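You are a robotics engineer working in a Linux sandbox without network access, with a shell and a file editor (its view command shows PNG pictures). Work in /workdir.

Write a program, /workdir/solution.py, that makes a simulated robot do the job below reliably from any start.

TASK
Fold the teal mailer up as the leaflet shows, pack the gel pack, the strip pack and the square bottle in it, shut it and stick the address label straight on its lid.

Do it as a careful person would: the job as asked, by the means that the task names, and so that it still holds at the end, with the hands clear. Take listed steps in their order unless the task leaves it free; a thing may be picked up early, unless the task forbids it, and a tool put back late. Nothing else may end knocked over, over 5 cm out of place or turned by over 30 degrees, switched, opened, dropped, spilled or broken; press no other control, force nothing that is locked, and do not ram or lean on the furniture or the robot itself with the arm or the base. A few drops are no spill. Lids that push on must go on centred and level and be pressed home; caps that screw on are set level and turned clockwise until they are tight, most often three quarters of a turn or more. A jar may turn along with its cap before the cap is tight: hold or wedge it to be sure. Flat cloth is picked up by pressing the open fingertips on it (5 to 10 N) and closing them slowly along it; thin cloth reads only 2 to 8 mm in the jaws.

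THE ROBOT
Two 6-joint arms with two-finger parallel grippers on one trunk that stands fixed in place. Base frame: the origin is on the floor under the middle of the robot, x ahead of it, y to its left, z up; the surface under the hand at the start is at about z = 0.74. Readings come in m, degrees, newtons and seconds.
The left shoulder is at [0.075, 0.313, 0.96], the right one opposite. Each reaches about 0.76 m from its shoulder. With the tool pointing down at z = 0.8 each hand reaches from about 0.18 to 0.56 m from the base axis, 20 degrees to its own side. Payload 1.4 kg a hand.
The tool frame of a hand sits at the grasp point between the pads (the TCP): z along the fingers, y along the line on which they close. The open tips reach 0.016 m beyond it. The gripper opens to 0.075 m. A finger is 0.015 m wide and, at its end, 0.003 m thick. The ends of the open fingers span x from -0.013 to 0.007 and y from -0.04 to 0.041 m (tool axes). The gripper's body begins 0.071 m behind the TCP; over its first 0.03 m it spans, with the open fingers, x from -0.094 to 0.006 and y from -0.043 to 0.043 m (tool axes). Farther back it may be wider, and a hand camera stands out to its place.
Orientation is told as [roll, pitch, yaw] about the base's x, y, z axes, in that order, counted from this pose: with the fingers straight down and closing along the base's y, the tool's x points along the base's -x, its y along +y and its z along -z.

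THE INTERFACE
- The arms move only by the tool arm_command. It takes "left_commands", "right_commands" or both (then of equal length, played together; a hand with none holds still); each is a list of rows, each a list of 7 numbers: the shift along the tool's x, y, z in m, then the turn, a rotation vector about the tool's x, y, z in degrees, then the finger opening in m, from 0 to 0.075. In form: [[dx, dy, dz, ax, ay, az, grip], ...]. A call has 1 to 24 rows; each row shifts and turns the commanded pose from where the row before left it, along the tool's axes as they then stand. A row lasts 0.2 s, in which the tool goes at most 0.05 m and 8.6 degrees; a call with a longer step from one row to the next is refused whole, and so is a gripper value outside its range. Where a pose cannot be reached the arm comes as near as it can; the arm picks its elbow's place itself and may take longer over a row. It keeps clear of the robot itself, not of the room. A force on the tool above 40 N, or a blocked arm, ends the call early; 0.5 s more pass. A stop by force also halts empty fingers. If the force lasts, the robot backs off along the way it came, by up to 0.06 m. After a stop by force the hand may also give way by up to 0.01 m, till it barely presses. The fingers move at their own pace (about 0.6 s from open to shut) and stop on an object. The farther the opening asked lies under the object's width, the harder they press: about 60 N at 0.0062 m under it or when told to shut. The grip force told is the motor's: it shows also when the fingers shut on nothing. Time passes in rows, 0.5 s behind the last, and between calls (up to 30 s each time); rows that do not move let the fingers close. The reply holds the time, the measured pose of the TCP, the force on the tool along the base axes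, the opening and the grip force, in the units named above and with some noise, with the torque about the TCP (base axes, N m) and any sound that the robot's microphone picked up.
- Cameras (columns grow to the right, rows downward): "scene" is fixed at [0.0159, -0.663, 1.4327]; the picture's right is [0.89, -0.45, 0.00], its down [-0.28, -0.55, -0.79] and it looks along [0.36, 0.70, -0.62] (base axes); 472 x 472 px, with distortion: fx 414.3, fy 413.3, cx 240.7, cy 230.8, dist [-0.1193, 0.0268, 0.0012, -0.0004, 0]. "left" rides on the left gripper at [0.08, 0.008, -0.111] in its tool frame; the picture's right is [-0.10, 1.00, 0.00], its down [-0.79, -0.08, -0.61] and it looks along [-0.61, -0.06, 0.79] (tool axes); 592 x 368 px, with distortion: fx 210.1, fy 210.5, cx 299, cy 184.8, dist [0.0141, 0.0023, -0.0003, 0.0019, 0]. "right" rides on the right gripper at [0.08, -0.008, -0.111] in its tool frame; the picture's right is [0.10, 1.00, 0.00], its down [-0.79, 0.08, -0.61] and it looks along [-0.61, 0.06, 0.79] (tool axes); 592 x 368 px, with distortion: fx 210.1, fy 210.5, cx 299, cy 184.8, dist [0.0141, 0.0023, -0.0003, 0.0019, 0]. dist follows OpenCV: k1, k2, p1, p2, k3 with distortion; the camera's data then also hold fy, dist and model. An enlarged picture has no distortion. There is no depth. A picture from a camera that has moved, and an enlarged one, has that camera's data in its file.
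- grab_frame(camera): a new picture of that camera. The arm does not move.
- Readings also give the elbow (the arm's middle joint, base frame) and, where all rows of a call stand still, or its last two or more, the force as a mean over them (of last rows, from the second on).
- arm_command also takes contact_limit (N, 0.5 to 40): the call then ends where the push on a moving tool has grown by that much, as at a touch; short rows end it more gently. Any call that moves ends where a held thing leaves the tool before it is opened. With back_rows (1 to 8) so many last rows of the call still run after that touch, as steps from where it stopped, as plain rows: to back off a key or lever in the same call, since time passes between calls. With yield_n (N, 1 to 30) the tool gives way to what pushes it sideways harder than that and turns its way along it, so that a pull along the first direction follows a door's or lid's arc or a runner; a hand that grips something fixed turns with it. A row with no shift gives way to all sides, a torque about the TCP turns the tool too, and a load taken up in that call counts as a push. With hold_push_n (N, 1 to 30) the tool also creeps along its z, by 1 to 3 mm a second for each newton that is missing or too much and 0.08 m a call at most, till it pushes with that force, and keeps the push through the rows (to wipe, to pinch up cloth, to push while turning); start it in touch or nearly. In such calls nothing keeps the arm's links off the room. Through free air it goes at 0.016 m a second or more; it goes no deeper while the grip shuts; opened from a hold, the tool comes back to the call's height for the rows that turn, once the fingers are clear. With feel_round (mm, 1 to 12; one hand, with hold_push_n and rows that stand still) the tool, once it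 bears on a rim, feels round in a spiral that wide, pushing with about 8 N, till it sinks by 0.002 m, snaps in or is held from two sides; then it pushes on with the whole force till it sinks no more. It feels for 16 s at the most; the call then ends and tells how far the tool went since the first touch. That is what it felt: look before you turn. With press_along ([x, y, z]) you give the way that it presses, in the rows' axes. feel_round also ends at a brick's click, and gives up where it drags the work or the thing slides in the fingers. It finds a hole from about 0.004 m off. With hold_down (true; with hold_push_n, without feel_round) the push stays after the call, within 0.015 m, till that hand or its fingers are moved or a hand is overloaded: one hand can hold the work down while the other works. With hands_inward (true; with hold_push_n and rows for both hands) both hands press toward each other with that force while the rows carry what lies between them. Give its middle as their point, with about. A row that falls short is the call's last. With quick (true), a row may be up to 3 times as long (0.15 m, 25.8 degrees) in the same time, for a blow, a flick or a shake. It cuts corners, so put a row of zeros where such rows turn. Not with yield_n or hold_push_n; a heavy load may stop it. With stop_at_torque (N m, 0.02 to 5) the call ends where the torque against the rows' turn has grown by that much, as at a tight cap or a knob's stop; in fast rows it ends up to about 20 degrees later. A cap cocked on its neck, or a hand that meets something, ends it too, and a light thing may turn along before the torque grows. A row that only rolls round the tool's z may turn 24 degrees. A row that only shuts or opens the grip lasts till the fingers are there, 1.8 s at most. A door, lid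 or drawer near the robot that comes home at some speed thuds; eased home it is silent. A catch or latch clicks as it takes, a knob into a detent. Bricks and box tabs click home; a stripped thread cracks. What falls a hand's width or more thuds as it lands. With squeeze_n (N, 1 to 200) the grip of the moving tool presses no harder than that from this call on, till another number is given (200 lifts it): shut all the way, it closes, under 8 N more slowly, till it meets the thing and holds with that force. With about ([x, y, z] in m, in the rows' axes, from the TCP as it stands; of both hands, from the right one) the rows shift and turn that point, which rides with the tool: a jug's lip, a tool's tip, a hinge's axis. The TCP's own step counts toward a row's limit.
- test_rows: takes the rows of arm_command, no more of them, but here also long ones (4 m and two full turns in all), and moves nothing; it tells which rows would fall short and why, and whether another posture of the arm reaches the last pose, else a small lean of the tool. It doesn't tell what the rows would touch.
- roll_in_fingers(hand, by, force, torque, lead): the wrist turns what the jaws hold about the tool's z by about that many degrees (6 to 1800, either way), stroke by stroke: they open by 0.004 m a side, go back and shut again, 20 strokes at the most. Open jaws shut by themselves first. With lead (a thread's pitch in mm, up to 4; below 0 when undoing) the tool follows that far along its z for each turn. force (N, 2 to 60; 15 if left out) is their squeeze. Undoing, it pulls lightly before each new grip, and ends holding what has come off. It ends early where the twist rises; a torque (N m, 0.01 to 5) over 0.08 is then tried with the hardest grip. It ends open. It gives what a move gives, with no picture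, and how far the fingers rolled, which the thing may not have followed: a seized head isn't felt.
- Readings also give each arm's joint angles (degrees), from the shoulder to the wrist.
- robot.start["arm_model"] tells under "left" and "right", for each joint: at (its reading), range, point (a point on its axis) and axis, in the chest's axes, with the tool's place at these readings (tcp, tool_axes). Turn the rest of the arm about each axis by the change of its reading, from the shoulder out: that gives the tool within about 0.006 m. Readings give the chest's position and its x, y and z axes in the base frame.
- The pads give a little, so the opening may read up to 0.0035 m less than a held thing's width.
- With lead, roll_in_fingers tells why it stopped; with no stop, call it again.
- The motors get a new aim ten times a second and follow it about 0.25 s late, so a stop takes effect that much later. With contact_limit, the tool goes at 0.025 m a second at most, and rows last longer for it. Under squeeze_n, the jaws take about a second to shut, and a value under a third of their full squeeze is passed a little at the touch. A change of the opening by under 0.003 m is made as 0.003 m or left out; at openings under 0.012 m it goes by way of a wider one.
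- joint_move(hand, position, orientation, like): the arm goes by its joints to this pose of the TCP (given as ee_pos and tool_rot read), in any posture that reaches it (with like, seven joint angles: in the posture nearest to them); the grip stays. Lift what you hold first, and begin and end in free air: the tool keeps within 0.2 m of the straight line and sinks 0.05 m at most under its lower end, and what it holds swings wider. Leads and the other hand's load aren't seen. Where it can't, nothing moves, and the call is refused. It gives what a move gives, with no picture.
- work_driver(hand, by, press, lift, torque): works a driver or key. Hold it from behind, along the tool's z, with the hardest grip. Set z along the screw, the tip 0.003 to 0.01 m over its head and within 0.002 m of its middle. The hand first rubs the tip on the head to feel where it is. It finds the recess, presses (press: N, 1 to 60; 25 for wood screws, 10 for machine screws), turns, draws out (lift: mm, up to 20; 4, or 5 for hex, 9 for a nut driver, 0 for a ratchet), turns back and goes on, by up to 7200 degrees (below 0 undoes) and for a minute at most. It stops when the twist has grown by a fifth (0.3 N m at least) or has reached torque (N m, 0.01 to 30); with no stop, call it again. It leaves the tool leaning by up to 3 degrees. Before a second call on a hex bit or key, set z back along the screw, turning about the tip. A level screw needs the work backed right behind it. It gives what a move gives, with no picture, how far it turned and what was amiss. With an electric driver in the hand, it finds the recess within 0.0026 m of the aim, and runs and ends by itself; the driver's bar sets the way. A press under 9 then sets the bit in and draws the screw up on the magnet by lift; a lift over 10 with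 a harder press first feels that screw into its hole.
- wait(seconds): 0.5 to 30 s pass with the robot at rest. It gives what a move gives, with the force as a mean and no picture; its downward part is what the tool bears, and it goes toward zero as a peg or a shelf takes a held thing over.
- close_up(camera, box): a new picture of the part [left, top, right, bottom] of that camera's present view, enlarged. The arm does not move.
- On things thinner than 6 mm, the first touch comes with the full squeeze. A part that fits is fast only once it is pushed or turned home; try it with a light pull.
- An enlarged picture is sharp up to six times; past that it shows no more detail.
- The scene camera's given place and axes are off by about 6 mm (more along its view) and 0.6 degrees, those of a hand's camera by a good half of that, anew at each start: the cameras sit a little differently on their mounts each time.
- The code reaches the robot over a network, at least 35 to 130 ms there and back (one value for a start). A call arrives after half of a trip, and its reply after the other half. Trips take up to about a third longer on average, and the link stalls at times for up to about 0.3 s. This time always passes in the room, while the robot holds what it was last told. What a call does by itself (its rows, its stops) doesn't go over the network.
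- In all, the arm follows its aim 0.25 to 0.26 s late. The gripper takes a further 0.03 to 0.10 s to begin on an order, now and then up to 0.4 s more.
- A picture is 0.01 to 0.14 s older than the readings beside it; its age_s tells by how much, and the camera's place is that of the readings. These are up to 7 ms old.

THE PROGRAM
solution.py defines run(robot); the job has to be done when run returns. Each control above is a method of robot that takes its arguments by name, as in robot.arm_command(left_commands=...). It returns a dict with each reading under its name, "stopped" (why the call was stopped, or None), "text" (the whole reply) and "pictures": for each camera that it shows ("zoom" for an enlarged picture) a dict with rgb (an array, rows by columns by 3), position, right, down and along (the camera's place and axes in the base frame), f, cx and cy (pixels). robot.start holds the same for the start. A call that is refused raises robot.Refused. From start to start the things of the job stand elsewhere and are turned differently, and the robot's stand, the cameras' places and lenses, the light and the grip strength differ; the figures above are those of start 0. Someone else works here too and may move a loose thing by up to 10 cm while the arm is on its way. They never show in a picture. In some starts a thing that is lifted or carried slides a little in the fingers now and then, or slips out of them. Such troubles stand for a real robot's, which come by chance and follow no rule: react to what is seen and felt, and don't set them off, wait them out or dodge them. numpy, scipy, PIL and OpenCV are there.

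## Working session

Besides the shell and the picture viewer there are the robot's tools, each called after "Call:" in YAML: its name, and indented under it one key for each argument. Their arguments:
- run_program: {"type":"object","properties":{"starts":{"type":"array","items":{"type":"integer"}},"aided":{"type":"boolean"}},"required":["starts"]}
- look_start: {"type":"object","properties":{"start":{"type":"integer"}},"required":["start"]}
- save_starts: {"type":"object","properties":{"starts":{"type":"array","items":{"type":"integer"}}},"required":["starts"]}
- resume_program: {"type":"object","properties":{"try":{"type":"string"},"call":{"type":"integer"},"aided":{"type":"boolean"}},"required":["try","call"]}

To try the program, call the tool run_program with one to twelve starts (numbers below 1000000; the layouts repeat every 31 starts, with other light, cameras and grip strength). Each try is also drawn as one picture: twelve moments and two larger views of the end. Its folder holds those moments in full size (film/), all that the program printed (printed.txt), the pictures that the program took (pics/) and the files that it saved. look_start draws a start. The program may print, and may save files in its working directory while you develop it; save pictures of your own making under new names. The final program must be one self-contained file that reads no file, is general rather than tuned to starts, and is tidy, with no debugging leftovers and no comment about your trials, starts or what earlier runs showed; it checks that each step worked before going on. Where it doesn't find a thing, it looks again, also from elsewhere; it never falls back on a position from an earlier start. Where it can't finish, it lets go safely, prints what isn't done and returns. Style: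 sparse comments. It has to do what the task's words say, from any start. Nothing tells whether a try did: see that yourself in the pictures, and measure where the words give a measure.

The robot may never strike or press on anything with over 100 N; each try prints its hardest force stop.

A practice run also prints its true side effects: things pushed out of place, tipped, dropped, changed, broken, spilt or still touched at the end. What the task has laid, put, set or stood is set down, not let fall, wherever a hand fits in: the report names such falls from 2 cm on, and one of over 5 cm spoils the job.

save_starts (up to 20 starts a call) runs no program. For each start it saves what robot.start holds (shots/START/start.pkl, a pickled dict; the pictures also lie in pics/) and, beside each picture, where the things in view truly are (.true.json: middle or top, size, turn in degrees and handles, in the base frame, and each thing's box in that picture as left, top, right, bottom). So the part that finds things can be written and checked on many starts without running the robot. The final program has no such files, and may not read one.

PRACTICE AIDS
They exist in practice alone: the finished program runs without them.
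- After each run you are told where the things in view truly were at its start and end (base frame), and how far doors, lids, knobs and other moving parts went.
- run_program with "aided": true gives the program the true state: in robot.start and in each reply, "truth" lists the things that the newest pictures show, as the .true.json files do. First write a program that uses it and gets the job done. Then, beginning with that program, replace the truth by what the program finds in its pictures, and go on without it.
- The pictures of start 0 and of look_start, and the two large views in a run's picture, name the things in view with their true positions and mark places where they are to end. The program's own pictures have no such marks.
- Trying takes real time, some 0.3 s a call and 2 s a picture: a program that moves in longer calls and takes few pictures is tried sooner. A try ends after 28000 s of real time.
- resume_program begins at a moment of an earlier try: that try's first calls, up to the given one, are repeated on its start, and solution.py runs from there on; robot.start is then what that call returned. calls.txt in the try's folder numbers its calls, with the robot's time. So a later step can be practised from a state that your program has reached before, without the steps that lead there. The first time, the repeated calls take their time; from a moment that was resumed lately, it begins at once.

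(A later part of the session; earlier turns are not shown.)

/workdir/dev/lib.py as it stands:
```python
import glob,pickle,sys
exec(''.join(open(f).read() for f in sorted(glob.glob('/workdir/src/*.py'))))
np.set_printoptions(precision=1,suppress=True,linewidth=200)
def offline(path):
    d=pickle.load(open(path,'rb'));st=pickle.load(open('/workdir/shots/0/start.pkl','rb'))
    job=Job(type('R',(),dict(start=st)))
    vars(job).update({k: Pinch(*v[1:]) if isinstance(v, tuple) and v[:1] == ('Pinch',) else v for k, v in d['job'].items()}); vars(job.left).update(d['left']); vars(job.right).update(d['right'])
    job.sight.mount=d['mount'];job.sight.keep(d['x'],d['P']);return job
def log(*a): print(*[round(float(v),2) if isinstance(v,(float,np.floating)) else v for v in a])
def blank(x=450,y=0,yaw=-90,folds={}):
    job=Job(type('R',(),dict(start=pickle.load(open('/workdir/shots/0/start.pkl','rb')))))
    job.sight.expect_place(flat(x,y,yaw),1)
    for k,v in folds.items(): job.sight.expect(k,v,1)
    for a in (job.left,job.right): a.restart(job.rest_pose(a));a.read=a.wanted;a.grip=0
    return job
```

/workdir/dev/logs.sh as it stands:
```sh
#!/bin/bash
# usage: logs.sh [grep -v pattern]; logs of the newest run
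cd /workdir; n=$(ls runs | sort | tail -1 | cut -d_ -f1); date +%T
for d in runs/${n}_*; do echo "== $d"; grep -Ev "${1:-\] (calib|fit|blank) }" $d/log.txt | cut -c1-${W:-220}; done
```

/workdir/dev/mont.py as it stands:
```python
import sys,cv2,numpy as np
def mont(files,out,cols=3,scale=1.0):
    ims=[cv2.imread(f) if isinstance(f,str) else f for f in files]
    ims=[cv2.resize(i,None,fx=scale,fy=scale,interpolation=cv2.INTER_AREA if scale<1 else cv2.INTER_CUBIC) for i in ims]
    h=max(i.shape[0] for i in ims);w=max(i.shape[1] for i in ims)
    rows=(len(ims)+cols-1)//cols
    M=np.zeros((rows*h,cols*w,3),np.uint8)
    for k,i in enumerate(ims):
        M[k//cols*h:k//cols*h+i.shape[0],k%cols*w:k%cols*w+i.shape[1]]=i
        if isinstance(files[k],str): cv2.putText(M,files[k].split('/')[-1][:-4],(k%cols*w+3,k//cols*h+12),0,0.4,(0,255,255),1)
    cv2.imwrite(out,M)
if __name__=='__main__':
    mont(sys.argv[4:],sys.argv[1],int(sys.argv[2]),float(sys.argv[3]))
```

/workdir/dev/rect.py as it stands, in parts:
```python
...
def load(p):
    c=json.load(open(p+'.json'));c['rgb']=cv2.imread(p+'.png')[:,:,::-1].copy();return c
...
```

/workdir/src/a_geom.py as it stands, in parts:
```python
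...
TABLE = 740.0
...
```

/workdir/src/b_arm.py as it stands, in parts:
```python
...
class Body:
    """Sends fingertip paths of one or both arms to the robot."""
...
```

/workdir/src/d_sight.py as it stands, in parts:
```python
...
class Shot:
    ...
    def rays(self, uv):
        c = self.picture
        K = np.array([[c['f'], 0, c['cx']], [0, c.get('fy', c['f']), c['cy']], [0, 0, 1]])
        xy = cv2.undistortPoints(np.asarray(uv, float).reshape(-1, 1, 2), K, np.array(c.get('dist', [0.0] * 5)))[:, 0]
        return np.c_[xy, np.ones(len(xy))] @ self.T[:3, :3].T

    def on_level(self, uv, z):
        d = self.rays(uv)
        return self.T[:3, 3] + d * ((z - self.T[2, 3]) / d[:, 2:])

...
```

```bash
cd /workdir && W=260 dev/logs.sh
```

```text
01:27:32
== runs/075_start0
[24] SAVED cal
[24] plan prying [ 1. -1. 40.  0.] [23. 38. 48. 50. 50. 50.] 0.0 
[27] look 0.83 err [-3.2  9.3  0. ] 0.4 
[28] down r at [ 44.2 -85.3  -1. ] goal [ 40.  -83.2   5.2] F [-0.1 -0.1 -1. ] w 75.1
[29] slid 6.92 r at [ 38.  -67.2   2.5] goal [ 40.  -68.2   5.2] F [ 0.5  1.  -1.5] w 75.1 [0.371, 0.006, 0.742] -101.0 t0 
[31] pressed [0.371, 0.006, 0.741] -101.0 t0  | r at [ 40.1 -69.6  -0. ] goal [ 40.  -66.8   1.5] F [  0.5  -1.9 -16.9] w 74.8
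[31] F[  1.3   0.4 -15.1] M[-49.  30.   2.]cNm ft[64.  3. -5.] dR[ 0.3  0.1 -0. ] dp[-0.1  2.8  1.5] w74.8
[32] squeezed 16 8 0 F[  1.3   0.4 -15.2] M[-52.  31.   2.]cNm ft[67.  4. -1.] dR[ 0.2  0.1 -0. ] dp[-0.   2.3  1.4] w73.4 8.6 [-2.6, -1.5, 14.6]
[34] roll4 [0.371, 0.006, 0.741] -101.0 t0 front=8 | r at [ 39.9 -69.3   4.4] goal [ 40.  -66.8   5.6] F [  0.2  -2.6 -16.9] w 73.1
[36] roll10 [0.371, 0.007, 0.741] -101.0 t0  | r at [ 39.  -64.6   7.3] goal [ 40.  -66.3   9.5] F [ -0.1  -2.8 -15.1] w 58.5
[38] roll16 [0.369, 0.008, 0.741] -101.0 t0  | r at [ 37.6 -58.3   7.8] goal [ 40.  -65.4  13.3] F [ -0.3  -3.  -13.5] w 39.4
[40] roll22 [0.367, 0.009, 0.741] -101.0 t0  | r at [ 36.1 -54.2   7.3] goal [ 40.  -64.1  17. ] F [ -0.3  -2.8 -12.1] w 23.5
[44] free [0.368, 0.008, 0.742] -102.0 t0  | r at [ 39.9 -82.2  32.8] goal [ 40.  -82.8  35. ] F [-0.3  0.1  1.3] w 74.5
[47] look 0.84 err [-3.5  9.5  0. ] 0.6 
[48] down r at [ 38.6 -84.    2.9] goal [ 40.  -83.2   5.2] F [ 0.6  0.1 -1.8] w 74.5
[49] slid 3.37 r at [ 39.2 -70.8   1.9] goal [ 40.  -68.2   5.2] F [ 0.6  1.5 -1.8] w 74.8 [0.371, 0.008, 0.742] -102.0 t0 
[51] pressed [0.371, 0.008, 0.741] -102.0 t0 front=1 | r at [ 40.4 -72.9  -0.6] goal [ 40.  -70.4   1.5] F [  0.5  -2.5 -21.4] w 74.5
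[51] F[  1.8   1.1 -18.9] M[-81.  44.   3.]cNm ft[91.  5.  4.] dR[-0.2  0.5  0.1] dp[-0.4  2.5  2.1] w74.5
[52] squeezed 20 10 0 F[  1.5   0.4 -19.2] M[-66.  38.   2.]cNm ft[90.  7. -2.] dR[0.2 0.2 0. ] dp[-0.2  2.5  1.7] w73.8 11.7 [-3.8, -0.3, 17.3]
[54] roll4 [0.371, 0.008, 0.741] -102.0 t0 front=9 | r at [ 40.1 -72.5   3.8] goal [ 40.  -70.3   5.6] F [  0.2  -3.3 -20.5] w 73.4
[56] roll10 [0.369, 0.009, 0.741] -102.0 t0  | r at [ 39.6 -66.9   6.9] goal [ 40.  -69.9   9.5] F [ -0.2  -3.6 -18.9] w 58.1
[58] roll16 [0.368, 0.01, 0.741] -102.0 t0  | r at [ 37.3 -59.9   7. ] goal [ 40.  -69.   13.3] F [ -0.5  -3.8 -17.4] w 35.7
[60] roll22 [0.363, 0.013, 0.741] -102.0 t0  | r at [ 34.4 -49.5   2.7] goal [ 40.  -67.7  17. ] F [ -0.6  -4.  -15.6] w 0.0
[64] free [0.364, 0.012, 0.742] -102.0 t0  | r at [ 40.4 -82.8  32.9] goal [ 40.  -82.8  35. ] F [-0.2  0.2  1.7] w 74.8
[67] look 0.83 err [-2.5  9.   0. ] 0.2 
[68] down r at [ 40.8 -83.9   1.8] goal [ 40.  -83.2   5.2] F [ 0.1  0.2 -2.5] w 74.8
[69] slid 8.1 r at [ 39.6 -66.1   2.8] goal [ 40.  -68.2   5.2] F [ 0.3  0.8 -1.3] w 74.8 [0.371, 0.01, 0.742] -102.0 t0 
[71] pressed [0.371, 0.01, 0.741] -102.0 t0  | r at [ 40.5 -70.   -0.3] goal [ 40.  -65.7   1.5] F [  0.6  -2.7 -25.8] w 74.5
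[71] F[  2.1   1.4 -23.2] M[-94.  50.   4.]cNm ft[100.   6.  -3.] dR[0.2 0.5 0.1] dp[-0.5  4.4  1.8] w74.5
[72] squeezed 24 12 3 F[  2.1   3.8 -23.1] M[-89.  52.   0.]cNm ft[110.   4.   1.] dR[-0.   0.4 -0.2] dp[0.1 2.6 1.8] w71.7 12.2 [-5.9, 0.4, 22.9]
[74] roll4 [0.37, 0.01, 0.741] -102.0 t0 front=9 | r at [ 40.1 -67.9   3.6] goal [ 40.  -65.6   5.6] F [  0.1  -0.9 -24.4] w 71.4
[76] roll10 [0.37, 0.01, 0.741] -102.0 t0 front=16 | r at [ 39.6 -67.2   7.4] goal [ 40.  -65.1   9.5] F [ -0.2  -0.8 -23.1] w 71.1
[78] roll16 [0.37, 0.01, 0.741] -102.0 t0 front=24 | r at [ 39.2 -65.3  11.3] goal [ 40.  -64.2  13.3] F [ -0.4  -0.3 -22.1] w 70.4
[80] roll22 [0.37, 0.01, 0.741] -102.0 t0 front=30 | r at [ 39.2 -63.1  15. ] goal [ 40. -63.  17.] F [ -0.5   0.1 -21.5] w 69.4
[84] free [0.371, 0.01, 0.742] -101.0 t0 front=11 | r at [ 40.2 -82.8  34.7] goal [ 40.  -82.8  35. ] F [-0.3  0.3  0.6] w 75.1
[84] real 150.1 cpu 5.7
== runs/075_start2
[24] SAVED cal
[24] plan prying [ 1. -1. 40.  0.] [  7.  38. 127.  50.  50.  50.] 0.0 
[27] look 0.77 err [ 5.  -6.8  0. ] -0.4 
[28] down r at [ 42.4 -87.7   3.7] goal [ 40.  -83.2   5.2] F [-0.1  0.5 -3.6] w 74.8
[29] slid 1.05 r at [ 43.6 -73.1   3.7] goal [ 40.  -68.2   5.2] F [-0.   1.8 -2.7] w 75.1 [0.464, 0.005, 0.742] -92.0 t0 
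[31] pressed [0.464, 0.005, 0.741] -92.0 t0  | r at [ 42.7 -78.3  -3.3] goal [ 40.  -72.7   1.5] F [  0.3  -2.3 -19.8] w 75.1
[31] F[  0.9  -1.4 -18.3] M[-19.  19.   4.]cNm ft[63. -3.  3.] dR[1.5 0.2 0.2] dp[-2.7  5.6  4.8] w75.1
[32] squeezed 20 8 4 F[  0.6   1.6 -18.6] M[-7. 19.  5.]cNm ft[47. -0. -7.] dR[1.  0.2 0.3] dp[-3.4  2.   4.1] w73.8 10.3 [-4.6, -0.1, 16.3]
[34] roll4 [0.464, 0.005, 0.741] -92.0 t0 front=7 | r at [ 44.  -74.1   0.2] goal [ 40.  -72.7   5.6] F [ -0.2   0.4 -19.8] w 73.8
[36] roll10 [0.464, 0.005, 0.741] -92.0 t0 front=15 | r at [ 43.9 -73.2   3.6] goal [ 40.  -72.2   9.5] F [ -0.3   0.4 -19.1] w 73.1
[38] roll16 [0.463, 0.005, 0.741] -92.0 t0  | r at [ 43.5 -62.    4.4] goal [ 40.  -71.3  13.3] F [ -0.8   0.  -18.3] w 49.6
[40] roll22 [0.462, 0.006, 0.741] -92.0 t0  | r at [ 41.5 -48.1   1.1] goal [ 40. -70.  17.] F [ -1.   -0.7 -16.8] w 18.0
[44] free [0.461, 0.006, 0.742] -92.0 t0  | r at [ 39.  -81.8  34.1] goal [ 40.  -82.8  35. ] F [-0.1  0.1  0.9] w 74.8
[47] look 0.78 err [ 4.8 -7.4  0. ] -0.6 
[48] down r at [ 43.8 -86.5   4.1] goal [ 40.  -83.2   5.2] F [-0.   0.3 -2.5] w 74.8
[49] slid 4.48 r at [ 45.1 -69.7   3.7] goal [ 40.  -68.2   5.2] F [-0.2  1.6 -1.9] w 75.1 [0.465, 0.006, 0.742] -91.0 t0 
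[51] pressed [0.465, 0.006, 0.741] -91.0 t0  | r at [ 44.1 -75.   -4.6] goal [ 40.  -69.3   1.5] F [  0.2  -3.  -23.8] w 75.1
[51] F[  1.   -1.8 -22.1] M[-25.  25.   0.]cNm ft[78.  0.  3.] dR[1.7 0.6 0. ] dp[-4.1  5.7  6.1] w75.1
[52] squeezed 24 10 4 F[  1.    1.5 -22.2] M[-19.  31.   5.]cNm ft[61. -0. -4.] dR[1.1 0.6 0.2] dp[-4.9  2.8  5. ] w72.1 12.9 [-2.3, 0.7, 20.9]
[54] roll4 [0.465, 0.006, 0.741] -91.0 t0 front=7 | r at [ 45.5 -71.6  -0.6] goal [ 40.  -69.2   5.6] F [ -0.2  -0.3 -24. ] w 71.7
[56] roll10 [0.465, 0.006, 0.741] -91.0 t0 front=14 | r at [ 45.5 -70.2   3.1] goal [ 40.  -68.8   9.5] F [ -0.3  -0.4 -23. ] w 71.4
[58] roll16 [0.466, 0.006, 0.741] -91.0 t0 front=4 | r at [ 44.7 -64.    4.2] goal [ 40.  -67.9  13.3] F [ -0.5  -0.4 -21.1] w 54.7
[60] roll22 [0.464, 0.007, 0.741] -91.0 t0 front=4 | r at [ 42.1 -47.   -0.3] goal [ 40.  -66.6  17. ] F [ -0.9  -1.  -19.7] w 15.0
[64] free [0.468, 0.009, 0.741] -92.0 t0 front=4 | r at [ 39.6 -80.4  34. ] goal [ 40.  -82.8  35. ] F [-0.5  0.3  0.4] w 75.1
[67] look 0.77 err [ 5.  -7.2  0. ] -0.5 front=4(-4)
[68] down r at [ 41.7 -84.7   4. ] goal [ 40.  -83.2   5.2] F [-0.1  1.  -3.8] w 75.1
[69] slid -0.31 r at [ 42.3 -74.5   3.3] goal [ 40.  -68.2   5.2] F [ 0.2  2.5 -3. ] w 75.1 [0.468, 0.009, 0.741] -92.0 t0 front=4
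[71] pressed [0.468, 0.009, 0.741] -92.0 t0 front=4 | r at [ 42.3 -79.5  -4.2] goal [ 40.  -74.1   1.5] F [  0.3  -2.8 -23.5] w 75.1
[71] F[  0.7  -2.2 -22.3] M[-12.  13.   1.]cNm ft[81. -2. -0.] dR[ 1.9 -0.2  0.2] dp[-2.3  5.4  5.7] w75.1
[72] squeezed 24 16 0 F[  1.2  -1.7 -22.6] M[-26.  25.   1.]cNm ft[58.  2. -2.] dR[ 1.7 -0.1  0. ] dp[-1.   5.5  5.1] w72.8 14.4 [0.4, 0.4, 18.3]
[74] roll4 [0.468, 0.009, 0.741] -92.0 t0 front=11 | r at [ 42.2 -78.1  -1. ] goal [ 40.  -74.    5.6] F [  0.3  -4.2 -23.4] w 72.4
[76] roll10 [0.468, 0.009, 0.741] -92.0 t0 front=15 | r at [ 41.8 -76.    2.6] goal [ 40.  -73.5   9.5] F [  0.1  -4.1 -22.5] w 72.1
[78] roll16 [0.468, 0.009, 0.741] -92.0 t0 front=23 | r at [ 41.3 -73.8   6.4] goal [ 40.  -72.7  13.3] F [ -0.1  -3.9 -22.2] w 71.4
[79]    ! arm_command stopped in row 2 (right hand): the force on the tool passed its limit  []
[80] roll22 [0.473, 0.011, 0.742] -92.0 t0 front=8 | r at [ 39.4 -69.4  14.6] goal [ 39.4 -69.4  14.6] F [0. 0. 0.] w 67.7
[84] free [0.5, 0.019, 0.742] -93.0 t0 front=6 | r at [ 36.1 -79.3  31.3] goal [ 40.  -82.8  35. ] F [ 0.8 -0.6  3.6] w 75.1
[84] real 160.83 cpu 5.5
== runs/075_start7
[24] SAVED cal
[24] plan prying [ 1.  1. 40.  0.] [28. 38. 91. 50. 50. 50.] 0.0 
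[27] look 0.69 err [-6.8  4.  -0. ] 1.0 
[28] down r at [ 36.9 -85.8   4. ] goal [ 40.  -83.2   5.2] F [-0.2  0.4 -3.5] w 74.5
[29] slid -2.68 r at [ 36.4 -76.8   3.3] goal [ 40.  -68.2   5.2] F [-0.4  2.5 -3.2] w 74.8 [0.366, -0.105, 0.742] -28.0 t0 
[31] pressed [0.366, -0.105, 0.741] -28.0 t0  | r at [ 36.6 -80.1  -1.1] goal [ 40.  -76.5   1.5] F [  0.1  -2.8 -22.4] w 74.5
[31] F[ -0.9  -1.8 -20.6] M[-17. -30.  -4.]cNm ft[82.  2.  1.] dR[ 1.2 -0.6 -0.1] dp[3.4 3.7 2.6] w74.5
[32] squeezed 22 11 0 F[ -1.3  -1.6 -20.7] M[-29. -39.  -5.]cNm ft[46.  2.  1.] dR[ 0.8 -0.7 -0.1] dp[2.8 2.3 2.3] w71.0 9.6 [0.8, 0.1, 17.8]
[34] roll4 [0.366, -0.106, 0.741] -28.0 t0 front=7 | r at [ 36.1 -78.    2.6] goal [ 40.  -76.4   5.6] F [  0.3  -4.1 -22.2] w 70.7
[36] roll10 [0.367, -0.107, 0.741] -28.0 t0  | r at [ 37.6 -72.6   5.3] goal [ 40.  -75.9   9.5] F [  0.7  -4.1 -20.7] w 52.9
[38] roll16 [0.366, -0.108, 0.742] -28.0 t0  | r at [ 38.8 -66.4   5.6] goal [ 40.  -75.   13.3] F [  1.   -4.1 -19. ] w 36.7
[40] roll22 [0.366, -0.11, 0.741] -28.0 t0  | r at [ 40.8 -60.1   4.5] goal [ 40.  -73.8  17. ] F [  1.1  -3.9 -17. ] w 16.7
[44] free [0.366, -0.112, 0.742] -28.0 t0  | r at [ 40.1 -83.5  33.1] goal [ 40.  -82.8  35. ] F [0.2 0.2 1.5] w 75.1
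[47] look 0.7 err [-7.8  4.2 -0. ] 0.6 
[48] down r at [ 38.6 -85.6   3.9] goal [ 40.  -83.2   5.2] F [-0.2  0.6 -3. ] w 74.8
[49] slid 4.57 r at [ 39.8 -69.6   3.8] goal [ 40.  -68.2   5.2] F [-0.4  1.8 -2. ] w 75.1 [0.368, -0.108, 0.742] -28.0 t0 
[51] pressed [0.368, -0.108, 0.741] -28.0 t0  | r at [ 40.2 -71.4  -0.9] goal [ 40.  -69.2   1.5] F [ -0.1  -2.5 -22.6] w 75.1
[51] F[ -0.6  -2.2 -21.3] M[ -3. -18.  -2.]cNm ft[73.  3. -2.] dR[1.3 0.2 0.1] dp[-0.2  2.2  2.4] w75.1
[52] squeezed 22 10 4 F[ -1.2   1.4 -19.6] M[ -9. -31.  -4.]cNm ft[20.  1. -3.] dR[0.5 0.6 0.1] dp[-0.2  0.9  2.6] w73.7 8.4 [-1.3, -2.8, 18.9]
[54] roll4 [0.368, -0.108, 0.741] -28.0 t0 front=7 | r at [ 40.  -69.6   2.7] goal [ 40.  -69.1   5.6] F [  0.   -0.  -21.9] w 73.2
[56] roll10 [0.368, -0.108, 0.741] -28.0 t0 front=15 | r at [ 40.4 -69.1   6.8] goal [ 40.  -68.7   9.5] F [  0.1   0.2 -21.2] w 71.3
[58] roll16 [0.368, -0.108, 0.741] -28.0 t0 front=22 | r at [ 40.7 -67.4  10.6] goal [ 40.  -67.8  13.3] F [  0.3   0.4 -20.6] w 70.5
[60] roll22 [0.369, -0.107, 0.741] -28.0 t0 front=8 | r at [ 41.1 -59.9  11.3] goal [ 40.  -66.5  17. ] F [  0.5   0.5 -19.7] w 52.9
[64] free [0.369, -0.108, 0.742] -28.0 t0 front=8 | r at [ 39.2 -82.4  33.5] goal [ 40.  -82.8  35. ] F [ 0.3 -0.1  1.8] w 75.1
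[64] real 116.59 cpu 4.87
```

```bash
cd /workdir && ls runs/075_start0/pics | head -20; rm -f pics/m.png; python3 dev/mont.py pics/m.png 3 1.0 $(for s in 0 7 2; do ls runs/075_start$s/pics/*.png runs/075_start$s/pics/*.jpg 2>/dev/null | sort | sed -n '4,6p'; done)
```

```text
000_left.json
000_left.png
000_right.json
000_right.png
000_scene.json
000_scene.png
002_scene.json
002_scene.png
003_left.json
003_left.png
004_right.json
004_right.png
006_zoom.json
006_zoom.png
007_left.json
007_left.png
010_left.json
010_left.png
012_left.json
012_left.png
```

View /workdir/pics/m.png

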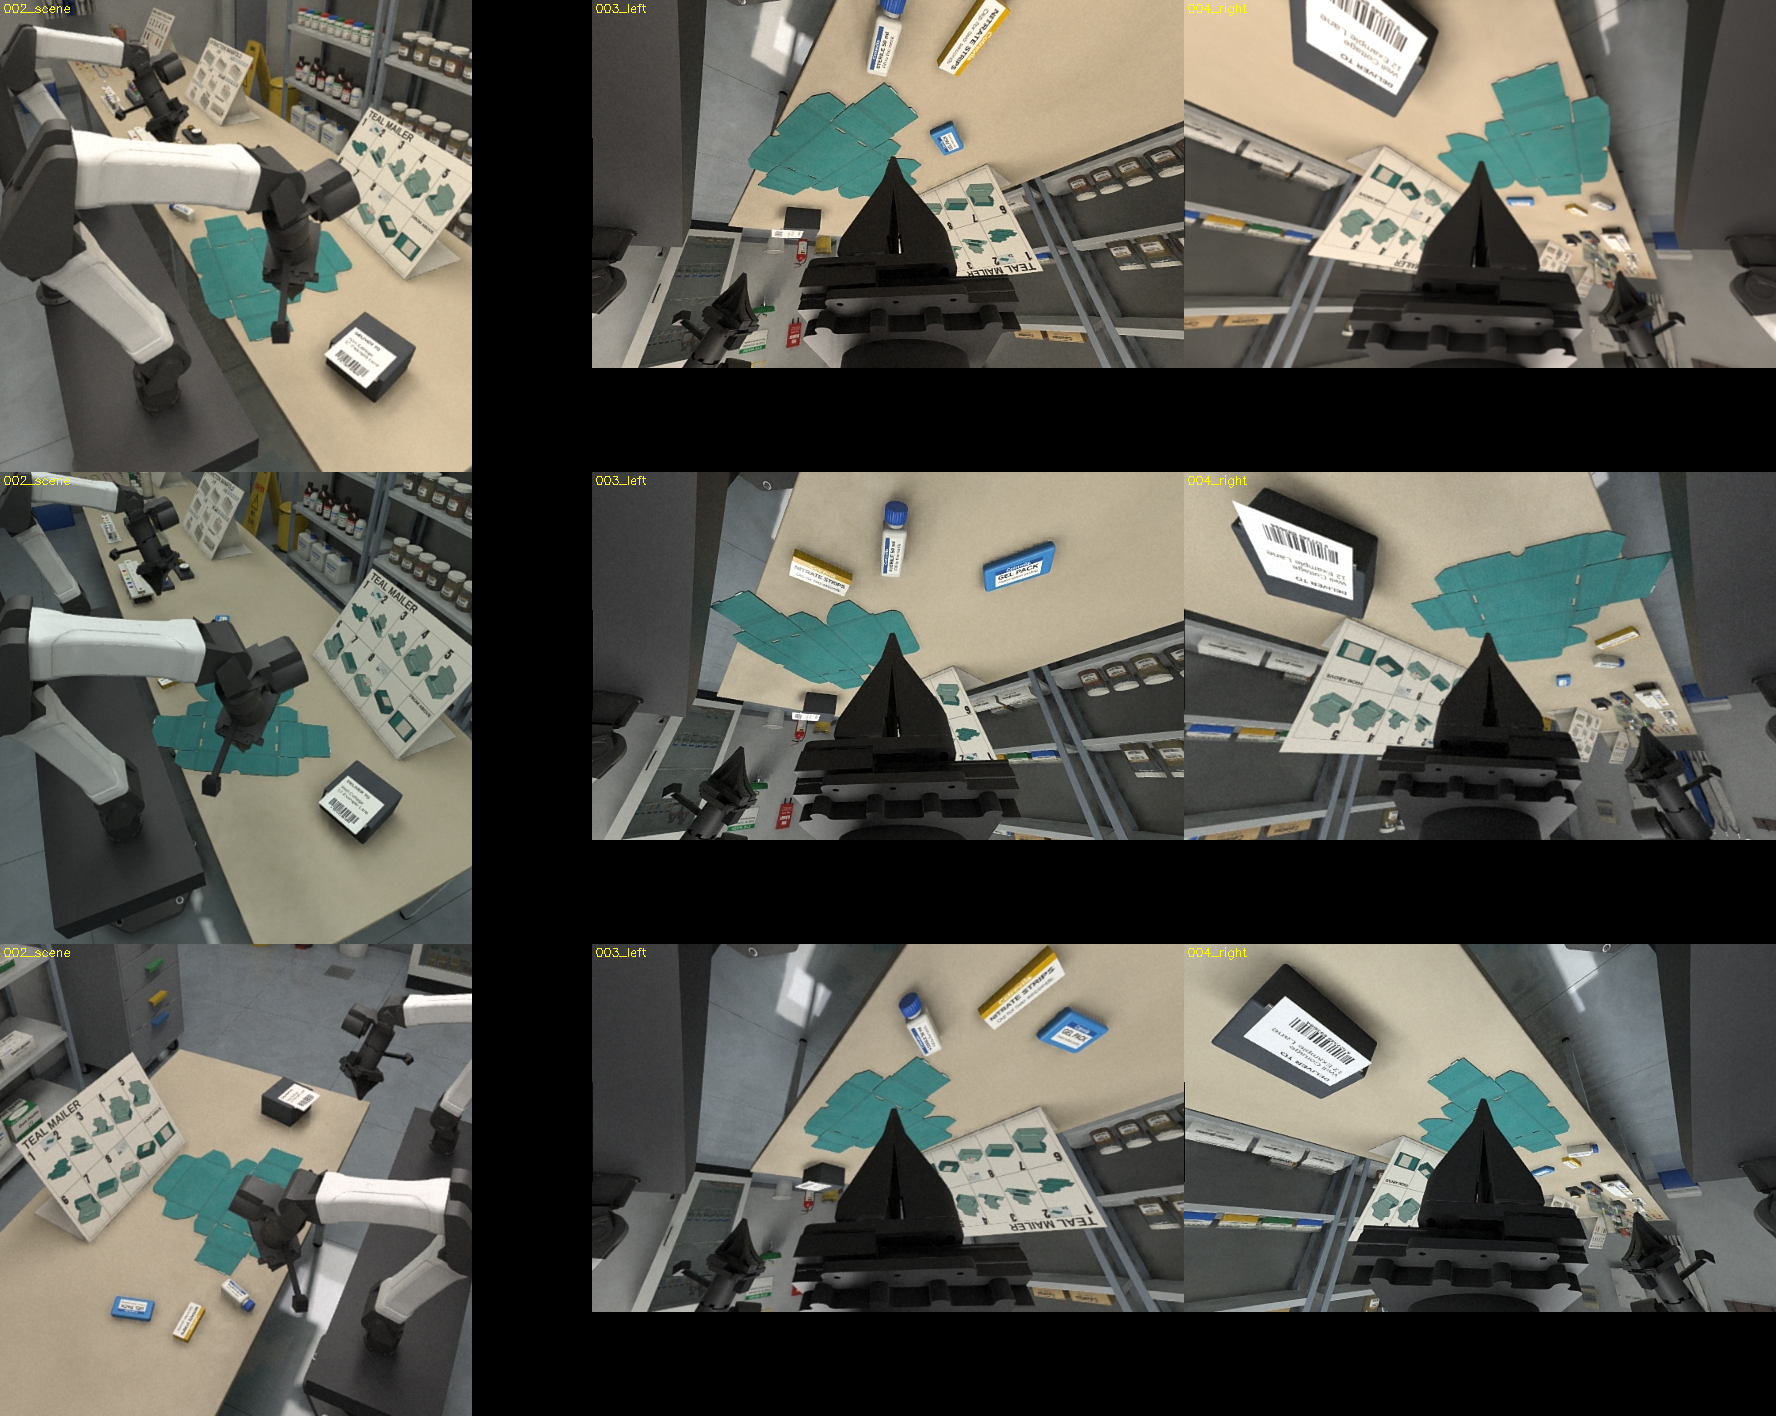

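```bash
cd /workdir && python3 - <<'E'
import json,glob,numpy as np,pickle
allT={}
for s in range(31):
    T={}
    for f in glob.glob(f'shots/{s}/pics/*.true.json'):
        d=json.load(open(f)); L=d if isinstance(d,list) else d.get('things',d)
        T.update({t['name']:t for t in L})
    allT[s]=T
    out=[]
    for n in ('gel pack','strip pack','square bottle','address label'):
        t=T.get(n)
        if not t: out.append('?'.ljust(26)); continue
        x,y=np.array(t['centre'][:2])*1000; sh=-300 if n[0]=='a' else 300
        r=np.hypot(x-60,y-sh); b=np.degrees(np.arctan2(y-sh,x-60))
        out.append(f"{x:.0f},{y:.0f} r{r:.0f} a{(t['yaw']-b+90)%180-90:.0f}".ljust(22) if n[0]!='a' else f"{x:.0f},{y:.0f},{t['yaw']:.0f}")
    m=T['teal mailer']
    print(str(s).ljust(2),f"{m['centre'][0]*1000:.0f},{m['centre'][1]*1000:.0f},{m['yaw']:.0f}".ljust(14),*out)
pickle.dump(allT,open('dev/layouts.pkl','wb'))
print({k for T in allT.values() for k in T if not k.startswith('teal')})
for n in ('gel pack','strip pack','square bottle','address label'): print(allT[0][n])
E
```

```text
0  364,6,-101     546,207 r495 a-8       404,346 r347 a-84      312,286 r252 a-64      407,-370,-76
1  447,64,-68     645,327 r586 a-24      534,384 r481 a-87      447,461 r419 a-54      402,-277,-102
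2  463,5,-92      575,401 r525 a7        446,375 r393 a81       378,274 r319 a-14      491,-381,-102
3  478,-64,23     409,280 r350 a-29      644,337 r585 a21       593,223 r539 a48       584,-293,-78
4  367,-11,-109   449,292 r389 a37       580,221 r526 a60       371,397 r326 a-61      366,-377,-80
5  388,-30,-84    594,108 r567 a81       484,290 r424 a-39      401,182 r361 a-72      555,-413,-98
6  430,-59,-93    517,254 r459 a-55      413,264 r355 a67       606,359 r549 a3        503,-371,-95
7  366,-105,-28   497,347 r440 a59       275,154 r260 a44       325,263 r268 a-47      476,-406,-72
8  306,38,-103    530,139 r497 a-4       548,256 r490 a-43      305,366 r254 a-70      378,-392,-59
9  445,14,-60     564,258 r506 a-82      435,327 r376 a-7       344,281 r285 a-77      645,-225,-93
10 458,-55,-116   365,314 r305 a-18      617,219 r563 a-1       438,219 r387 a-9       502,-387,-74
11 402,42,-83     583,184 r536 a-54      535,328 r476 a-74      415,261 r357 a-81      413,-413,-115
12 480,-122,-117  746,212 r692 a83       541,177 r496 a83       542,329 r483 a29       474,-426,-120
13 435,66,-91     612,172 r567 a22       574,297 r514 a-85      378,334 r320 a-4       402,-438,-76
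14 434,-61,-91    461,218 r409 a1        700,185 r650 a28       574,184 r527 a-34      658,-382,-76
15 474,3,-87      664,285 r604 a-65      473,314 r413 a-21      421,430 r384 a45       517,-391,-56
16 443,61,-116    683,265 r624 a-59      499,352 r442 a44       386,303 r326 a-26      586,-373,-72
17 384,-64,-111   361,333 r303 a25       286,216 r241 a60       498,177 r455 a-14      521,-327,-125
18 349,-51,-115   444,295 r384 a-45      594,229 r539 a89       316,258 r259 a-62      461,-397,-115
19 420,-15,-103   636,212 r583 a26       453,272 r394 a-90      378,226 r326 a-77      640,-417,-112
20 358,-155,-56   423,174 r384 a38       388,281 r329 a-81      313,133 r303 a-31      499,-391,-114
21 379,40,-90     576,207 r524 a4        293,217 r247 a25       369,342 r312 a34       517,-312,-79
22 406,-6,-63     612,219 r558 a4        462,295 r402 a82       600,128 r567 a-4       552,-405,-105
23 450,81,-142    385,301 r325 a39       634,337 r575 a84       435,442 r401 a-51      586,-255,-94
24 427,38,-126    556,283 r496 a-44      370,262 r312 a-9       329,394 r285 a-31      370,-389,-109
25 461,-190,-86   649,195 r598 a31       532,152 r495 a82       396,109 r386 a70       613,-503,-80
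26 443,-138,-111  520,215 r468 a-74      389,116 r377 a-48      392,224 r341 a-40      438,-522,-100
27 490,30,-129    546,275 r487 a-32      564,396 r513 a71       410,248 r354 a80       571,-319,-81
28 467,-74,-111   601,280 r541 a40       696,176 r648 a13       422,230 r369 a-52      462,-451,-75
29 464,-9,-81     536,409 r488 a25       643,301 r583 a-40      437,296 r377 a-80      565,-284,-126
30 457,144,-93    734,261 r675 a-66      564,393 r513 a-25      430,452 r400 a-27      480,-300,-75
{'square bottle', 'stopcock holder', 'label feeder', 'address label', 'strip pack', 'manifold lid', 'gel pack'}
{'name': 'gel pack', 'centre': [0.546, 0.207, 0.748], 'size': [0.09, 0.048, 0.017], 'yaw': 161.0, 'tilt': 0, 'foot_top_z': [0.74, 0.757], 'box': [183, 210, 199, 224]}
{'name': 'strip pack', 'centre': [0.404, 0.346, 0.748], 'size': [0.085, 0.036, 0.017], 'yaw': -76.0, 'tilt': 0, 'foot_top_z': [0.74, 0.757], 'box': [209, 161, 252, 189]}
{'name': 'square bottle', 'centre': [0.312, 0.286, 0.755], 'size': [0.085, 0.03, 0.03], 'yaw': 113.0, 'tilt': 0, 'foot_top_z': [0.74, 0.77], 'box': [162, 126, 208, 160]}
{'name': 'address label', 'centre': [0.407, -0.37, 0.815], 'size': [0.092, 0.092, 0.0], 'yaw': -76.0, 'tilt': 0, 'foot_top_z': [0.814, 0.816]}
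```

```bash
cd /workdir && cat > dev/t.py <<'E'
exec(open('/workdir/dev/lib.py').read())
def classes(shot):
    rgb = cv2.blur(shot.rgb, (3, 3)) + 6
    h, w = shot.light.shape
    uv = np.mgrid[4:w:8, 4:h:8].reshape(2, -1).T
    x, y, _ = shot.on_level(uv, TABLE).T
    c = rgb[uv[:, 1], uv[:, 0]]
    near = (shot.rays(uv)[:, 2] < 0) & (abs(x - 500) < 150) & (abs(y) < 550) & (c[:, 0] > 1.1 * c[:, 2]) & (c[:, 2] > 0.55 * c[:, 0]) & (c[:, 1] > 80)
    tab = np.median(c[near], 0)
    r, g, b = cv2.split(np.log(rgb / tab).astype('f4'))
    out = np.zeros(rgb.shape, 'u1')
    table = (abs(b - r) < 0.11) & (abs(b - g) < 0.11) & (g > -0.8)
    teal = (g - r > 0.45) & (b - g < 0.38)
    blue = (b - g > 0.38) & (b - r > 0.55)
    yellow = (g - b > 0.35)
    white = (b - r > 0.11) & (g - r < 0.3) & (g > -0.3)
    for m, col in ((table, (90, 70, 40)), (teal, (0, 140, 120)), (blue, (0, 60, 255)), (yellow, (255, 200, 0)), (white, (255, 255, 255))): out[m] = col
    return out, tab
ims = []
for s in range(int(sys.argv[1]), int(sys.argv[2])):
    st = pickle.load(open(f'/workdir/shots/{s}/start.pkl', 'rb')); body = Body(type('R', (), dict(start=st)))
    row_ = []
    for cam in ('left', 'scene'):
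        shot = Shot(cam, st['pictures'][cam], body); o, tab = classes(shot); print(s, cam, tab, end=' ')
        row_ += [cv2.resize(v, (int(v.shape[1] * 280 / v.shape[0]), 280), interpolation=cv2.INTER_AREA) for v in (shot.rgb.astype('u1'), o)]
    print(); ims.append(np.hstack(row_))
cv2.imwrite('pics/m.png', np.vstack(ims)[..., ::-1])
E
rm -f pics/m.png; python3 dev/t.py 8 14
```

```text
8 left [173.9 156.  134.9] 8 scene [172.7 163.9 142.9] 
9 left [177.2 167.7 144.9] 9 scene [185.2 177.7 154.2] 
10 left [208.  187.4 155.4] 10 scene [202.2 191.4 164.1] 
11 left [188.7 179.4 157.5] 11 scene [183.2 171.9 147.3] 
12 left [204.  181.6 156.6] 12 scene [195.5 168.8 134.9] 
13 left [172.2 165.9 146.9] 13 scene [177.1 166.  143.8] 
```

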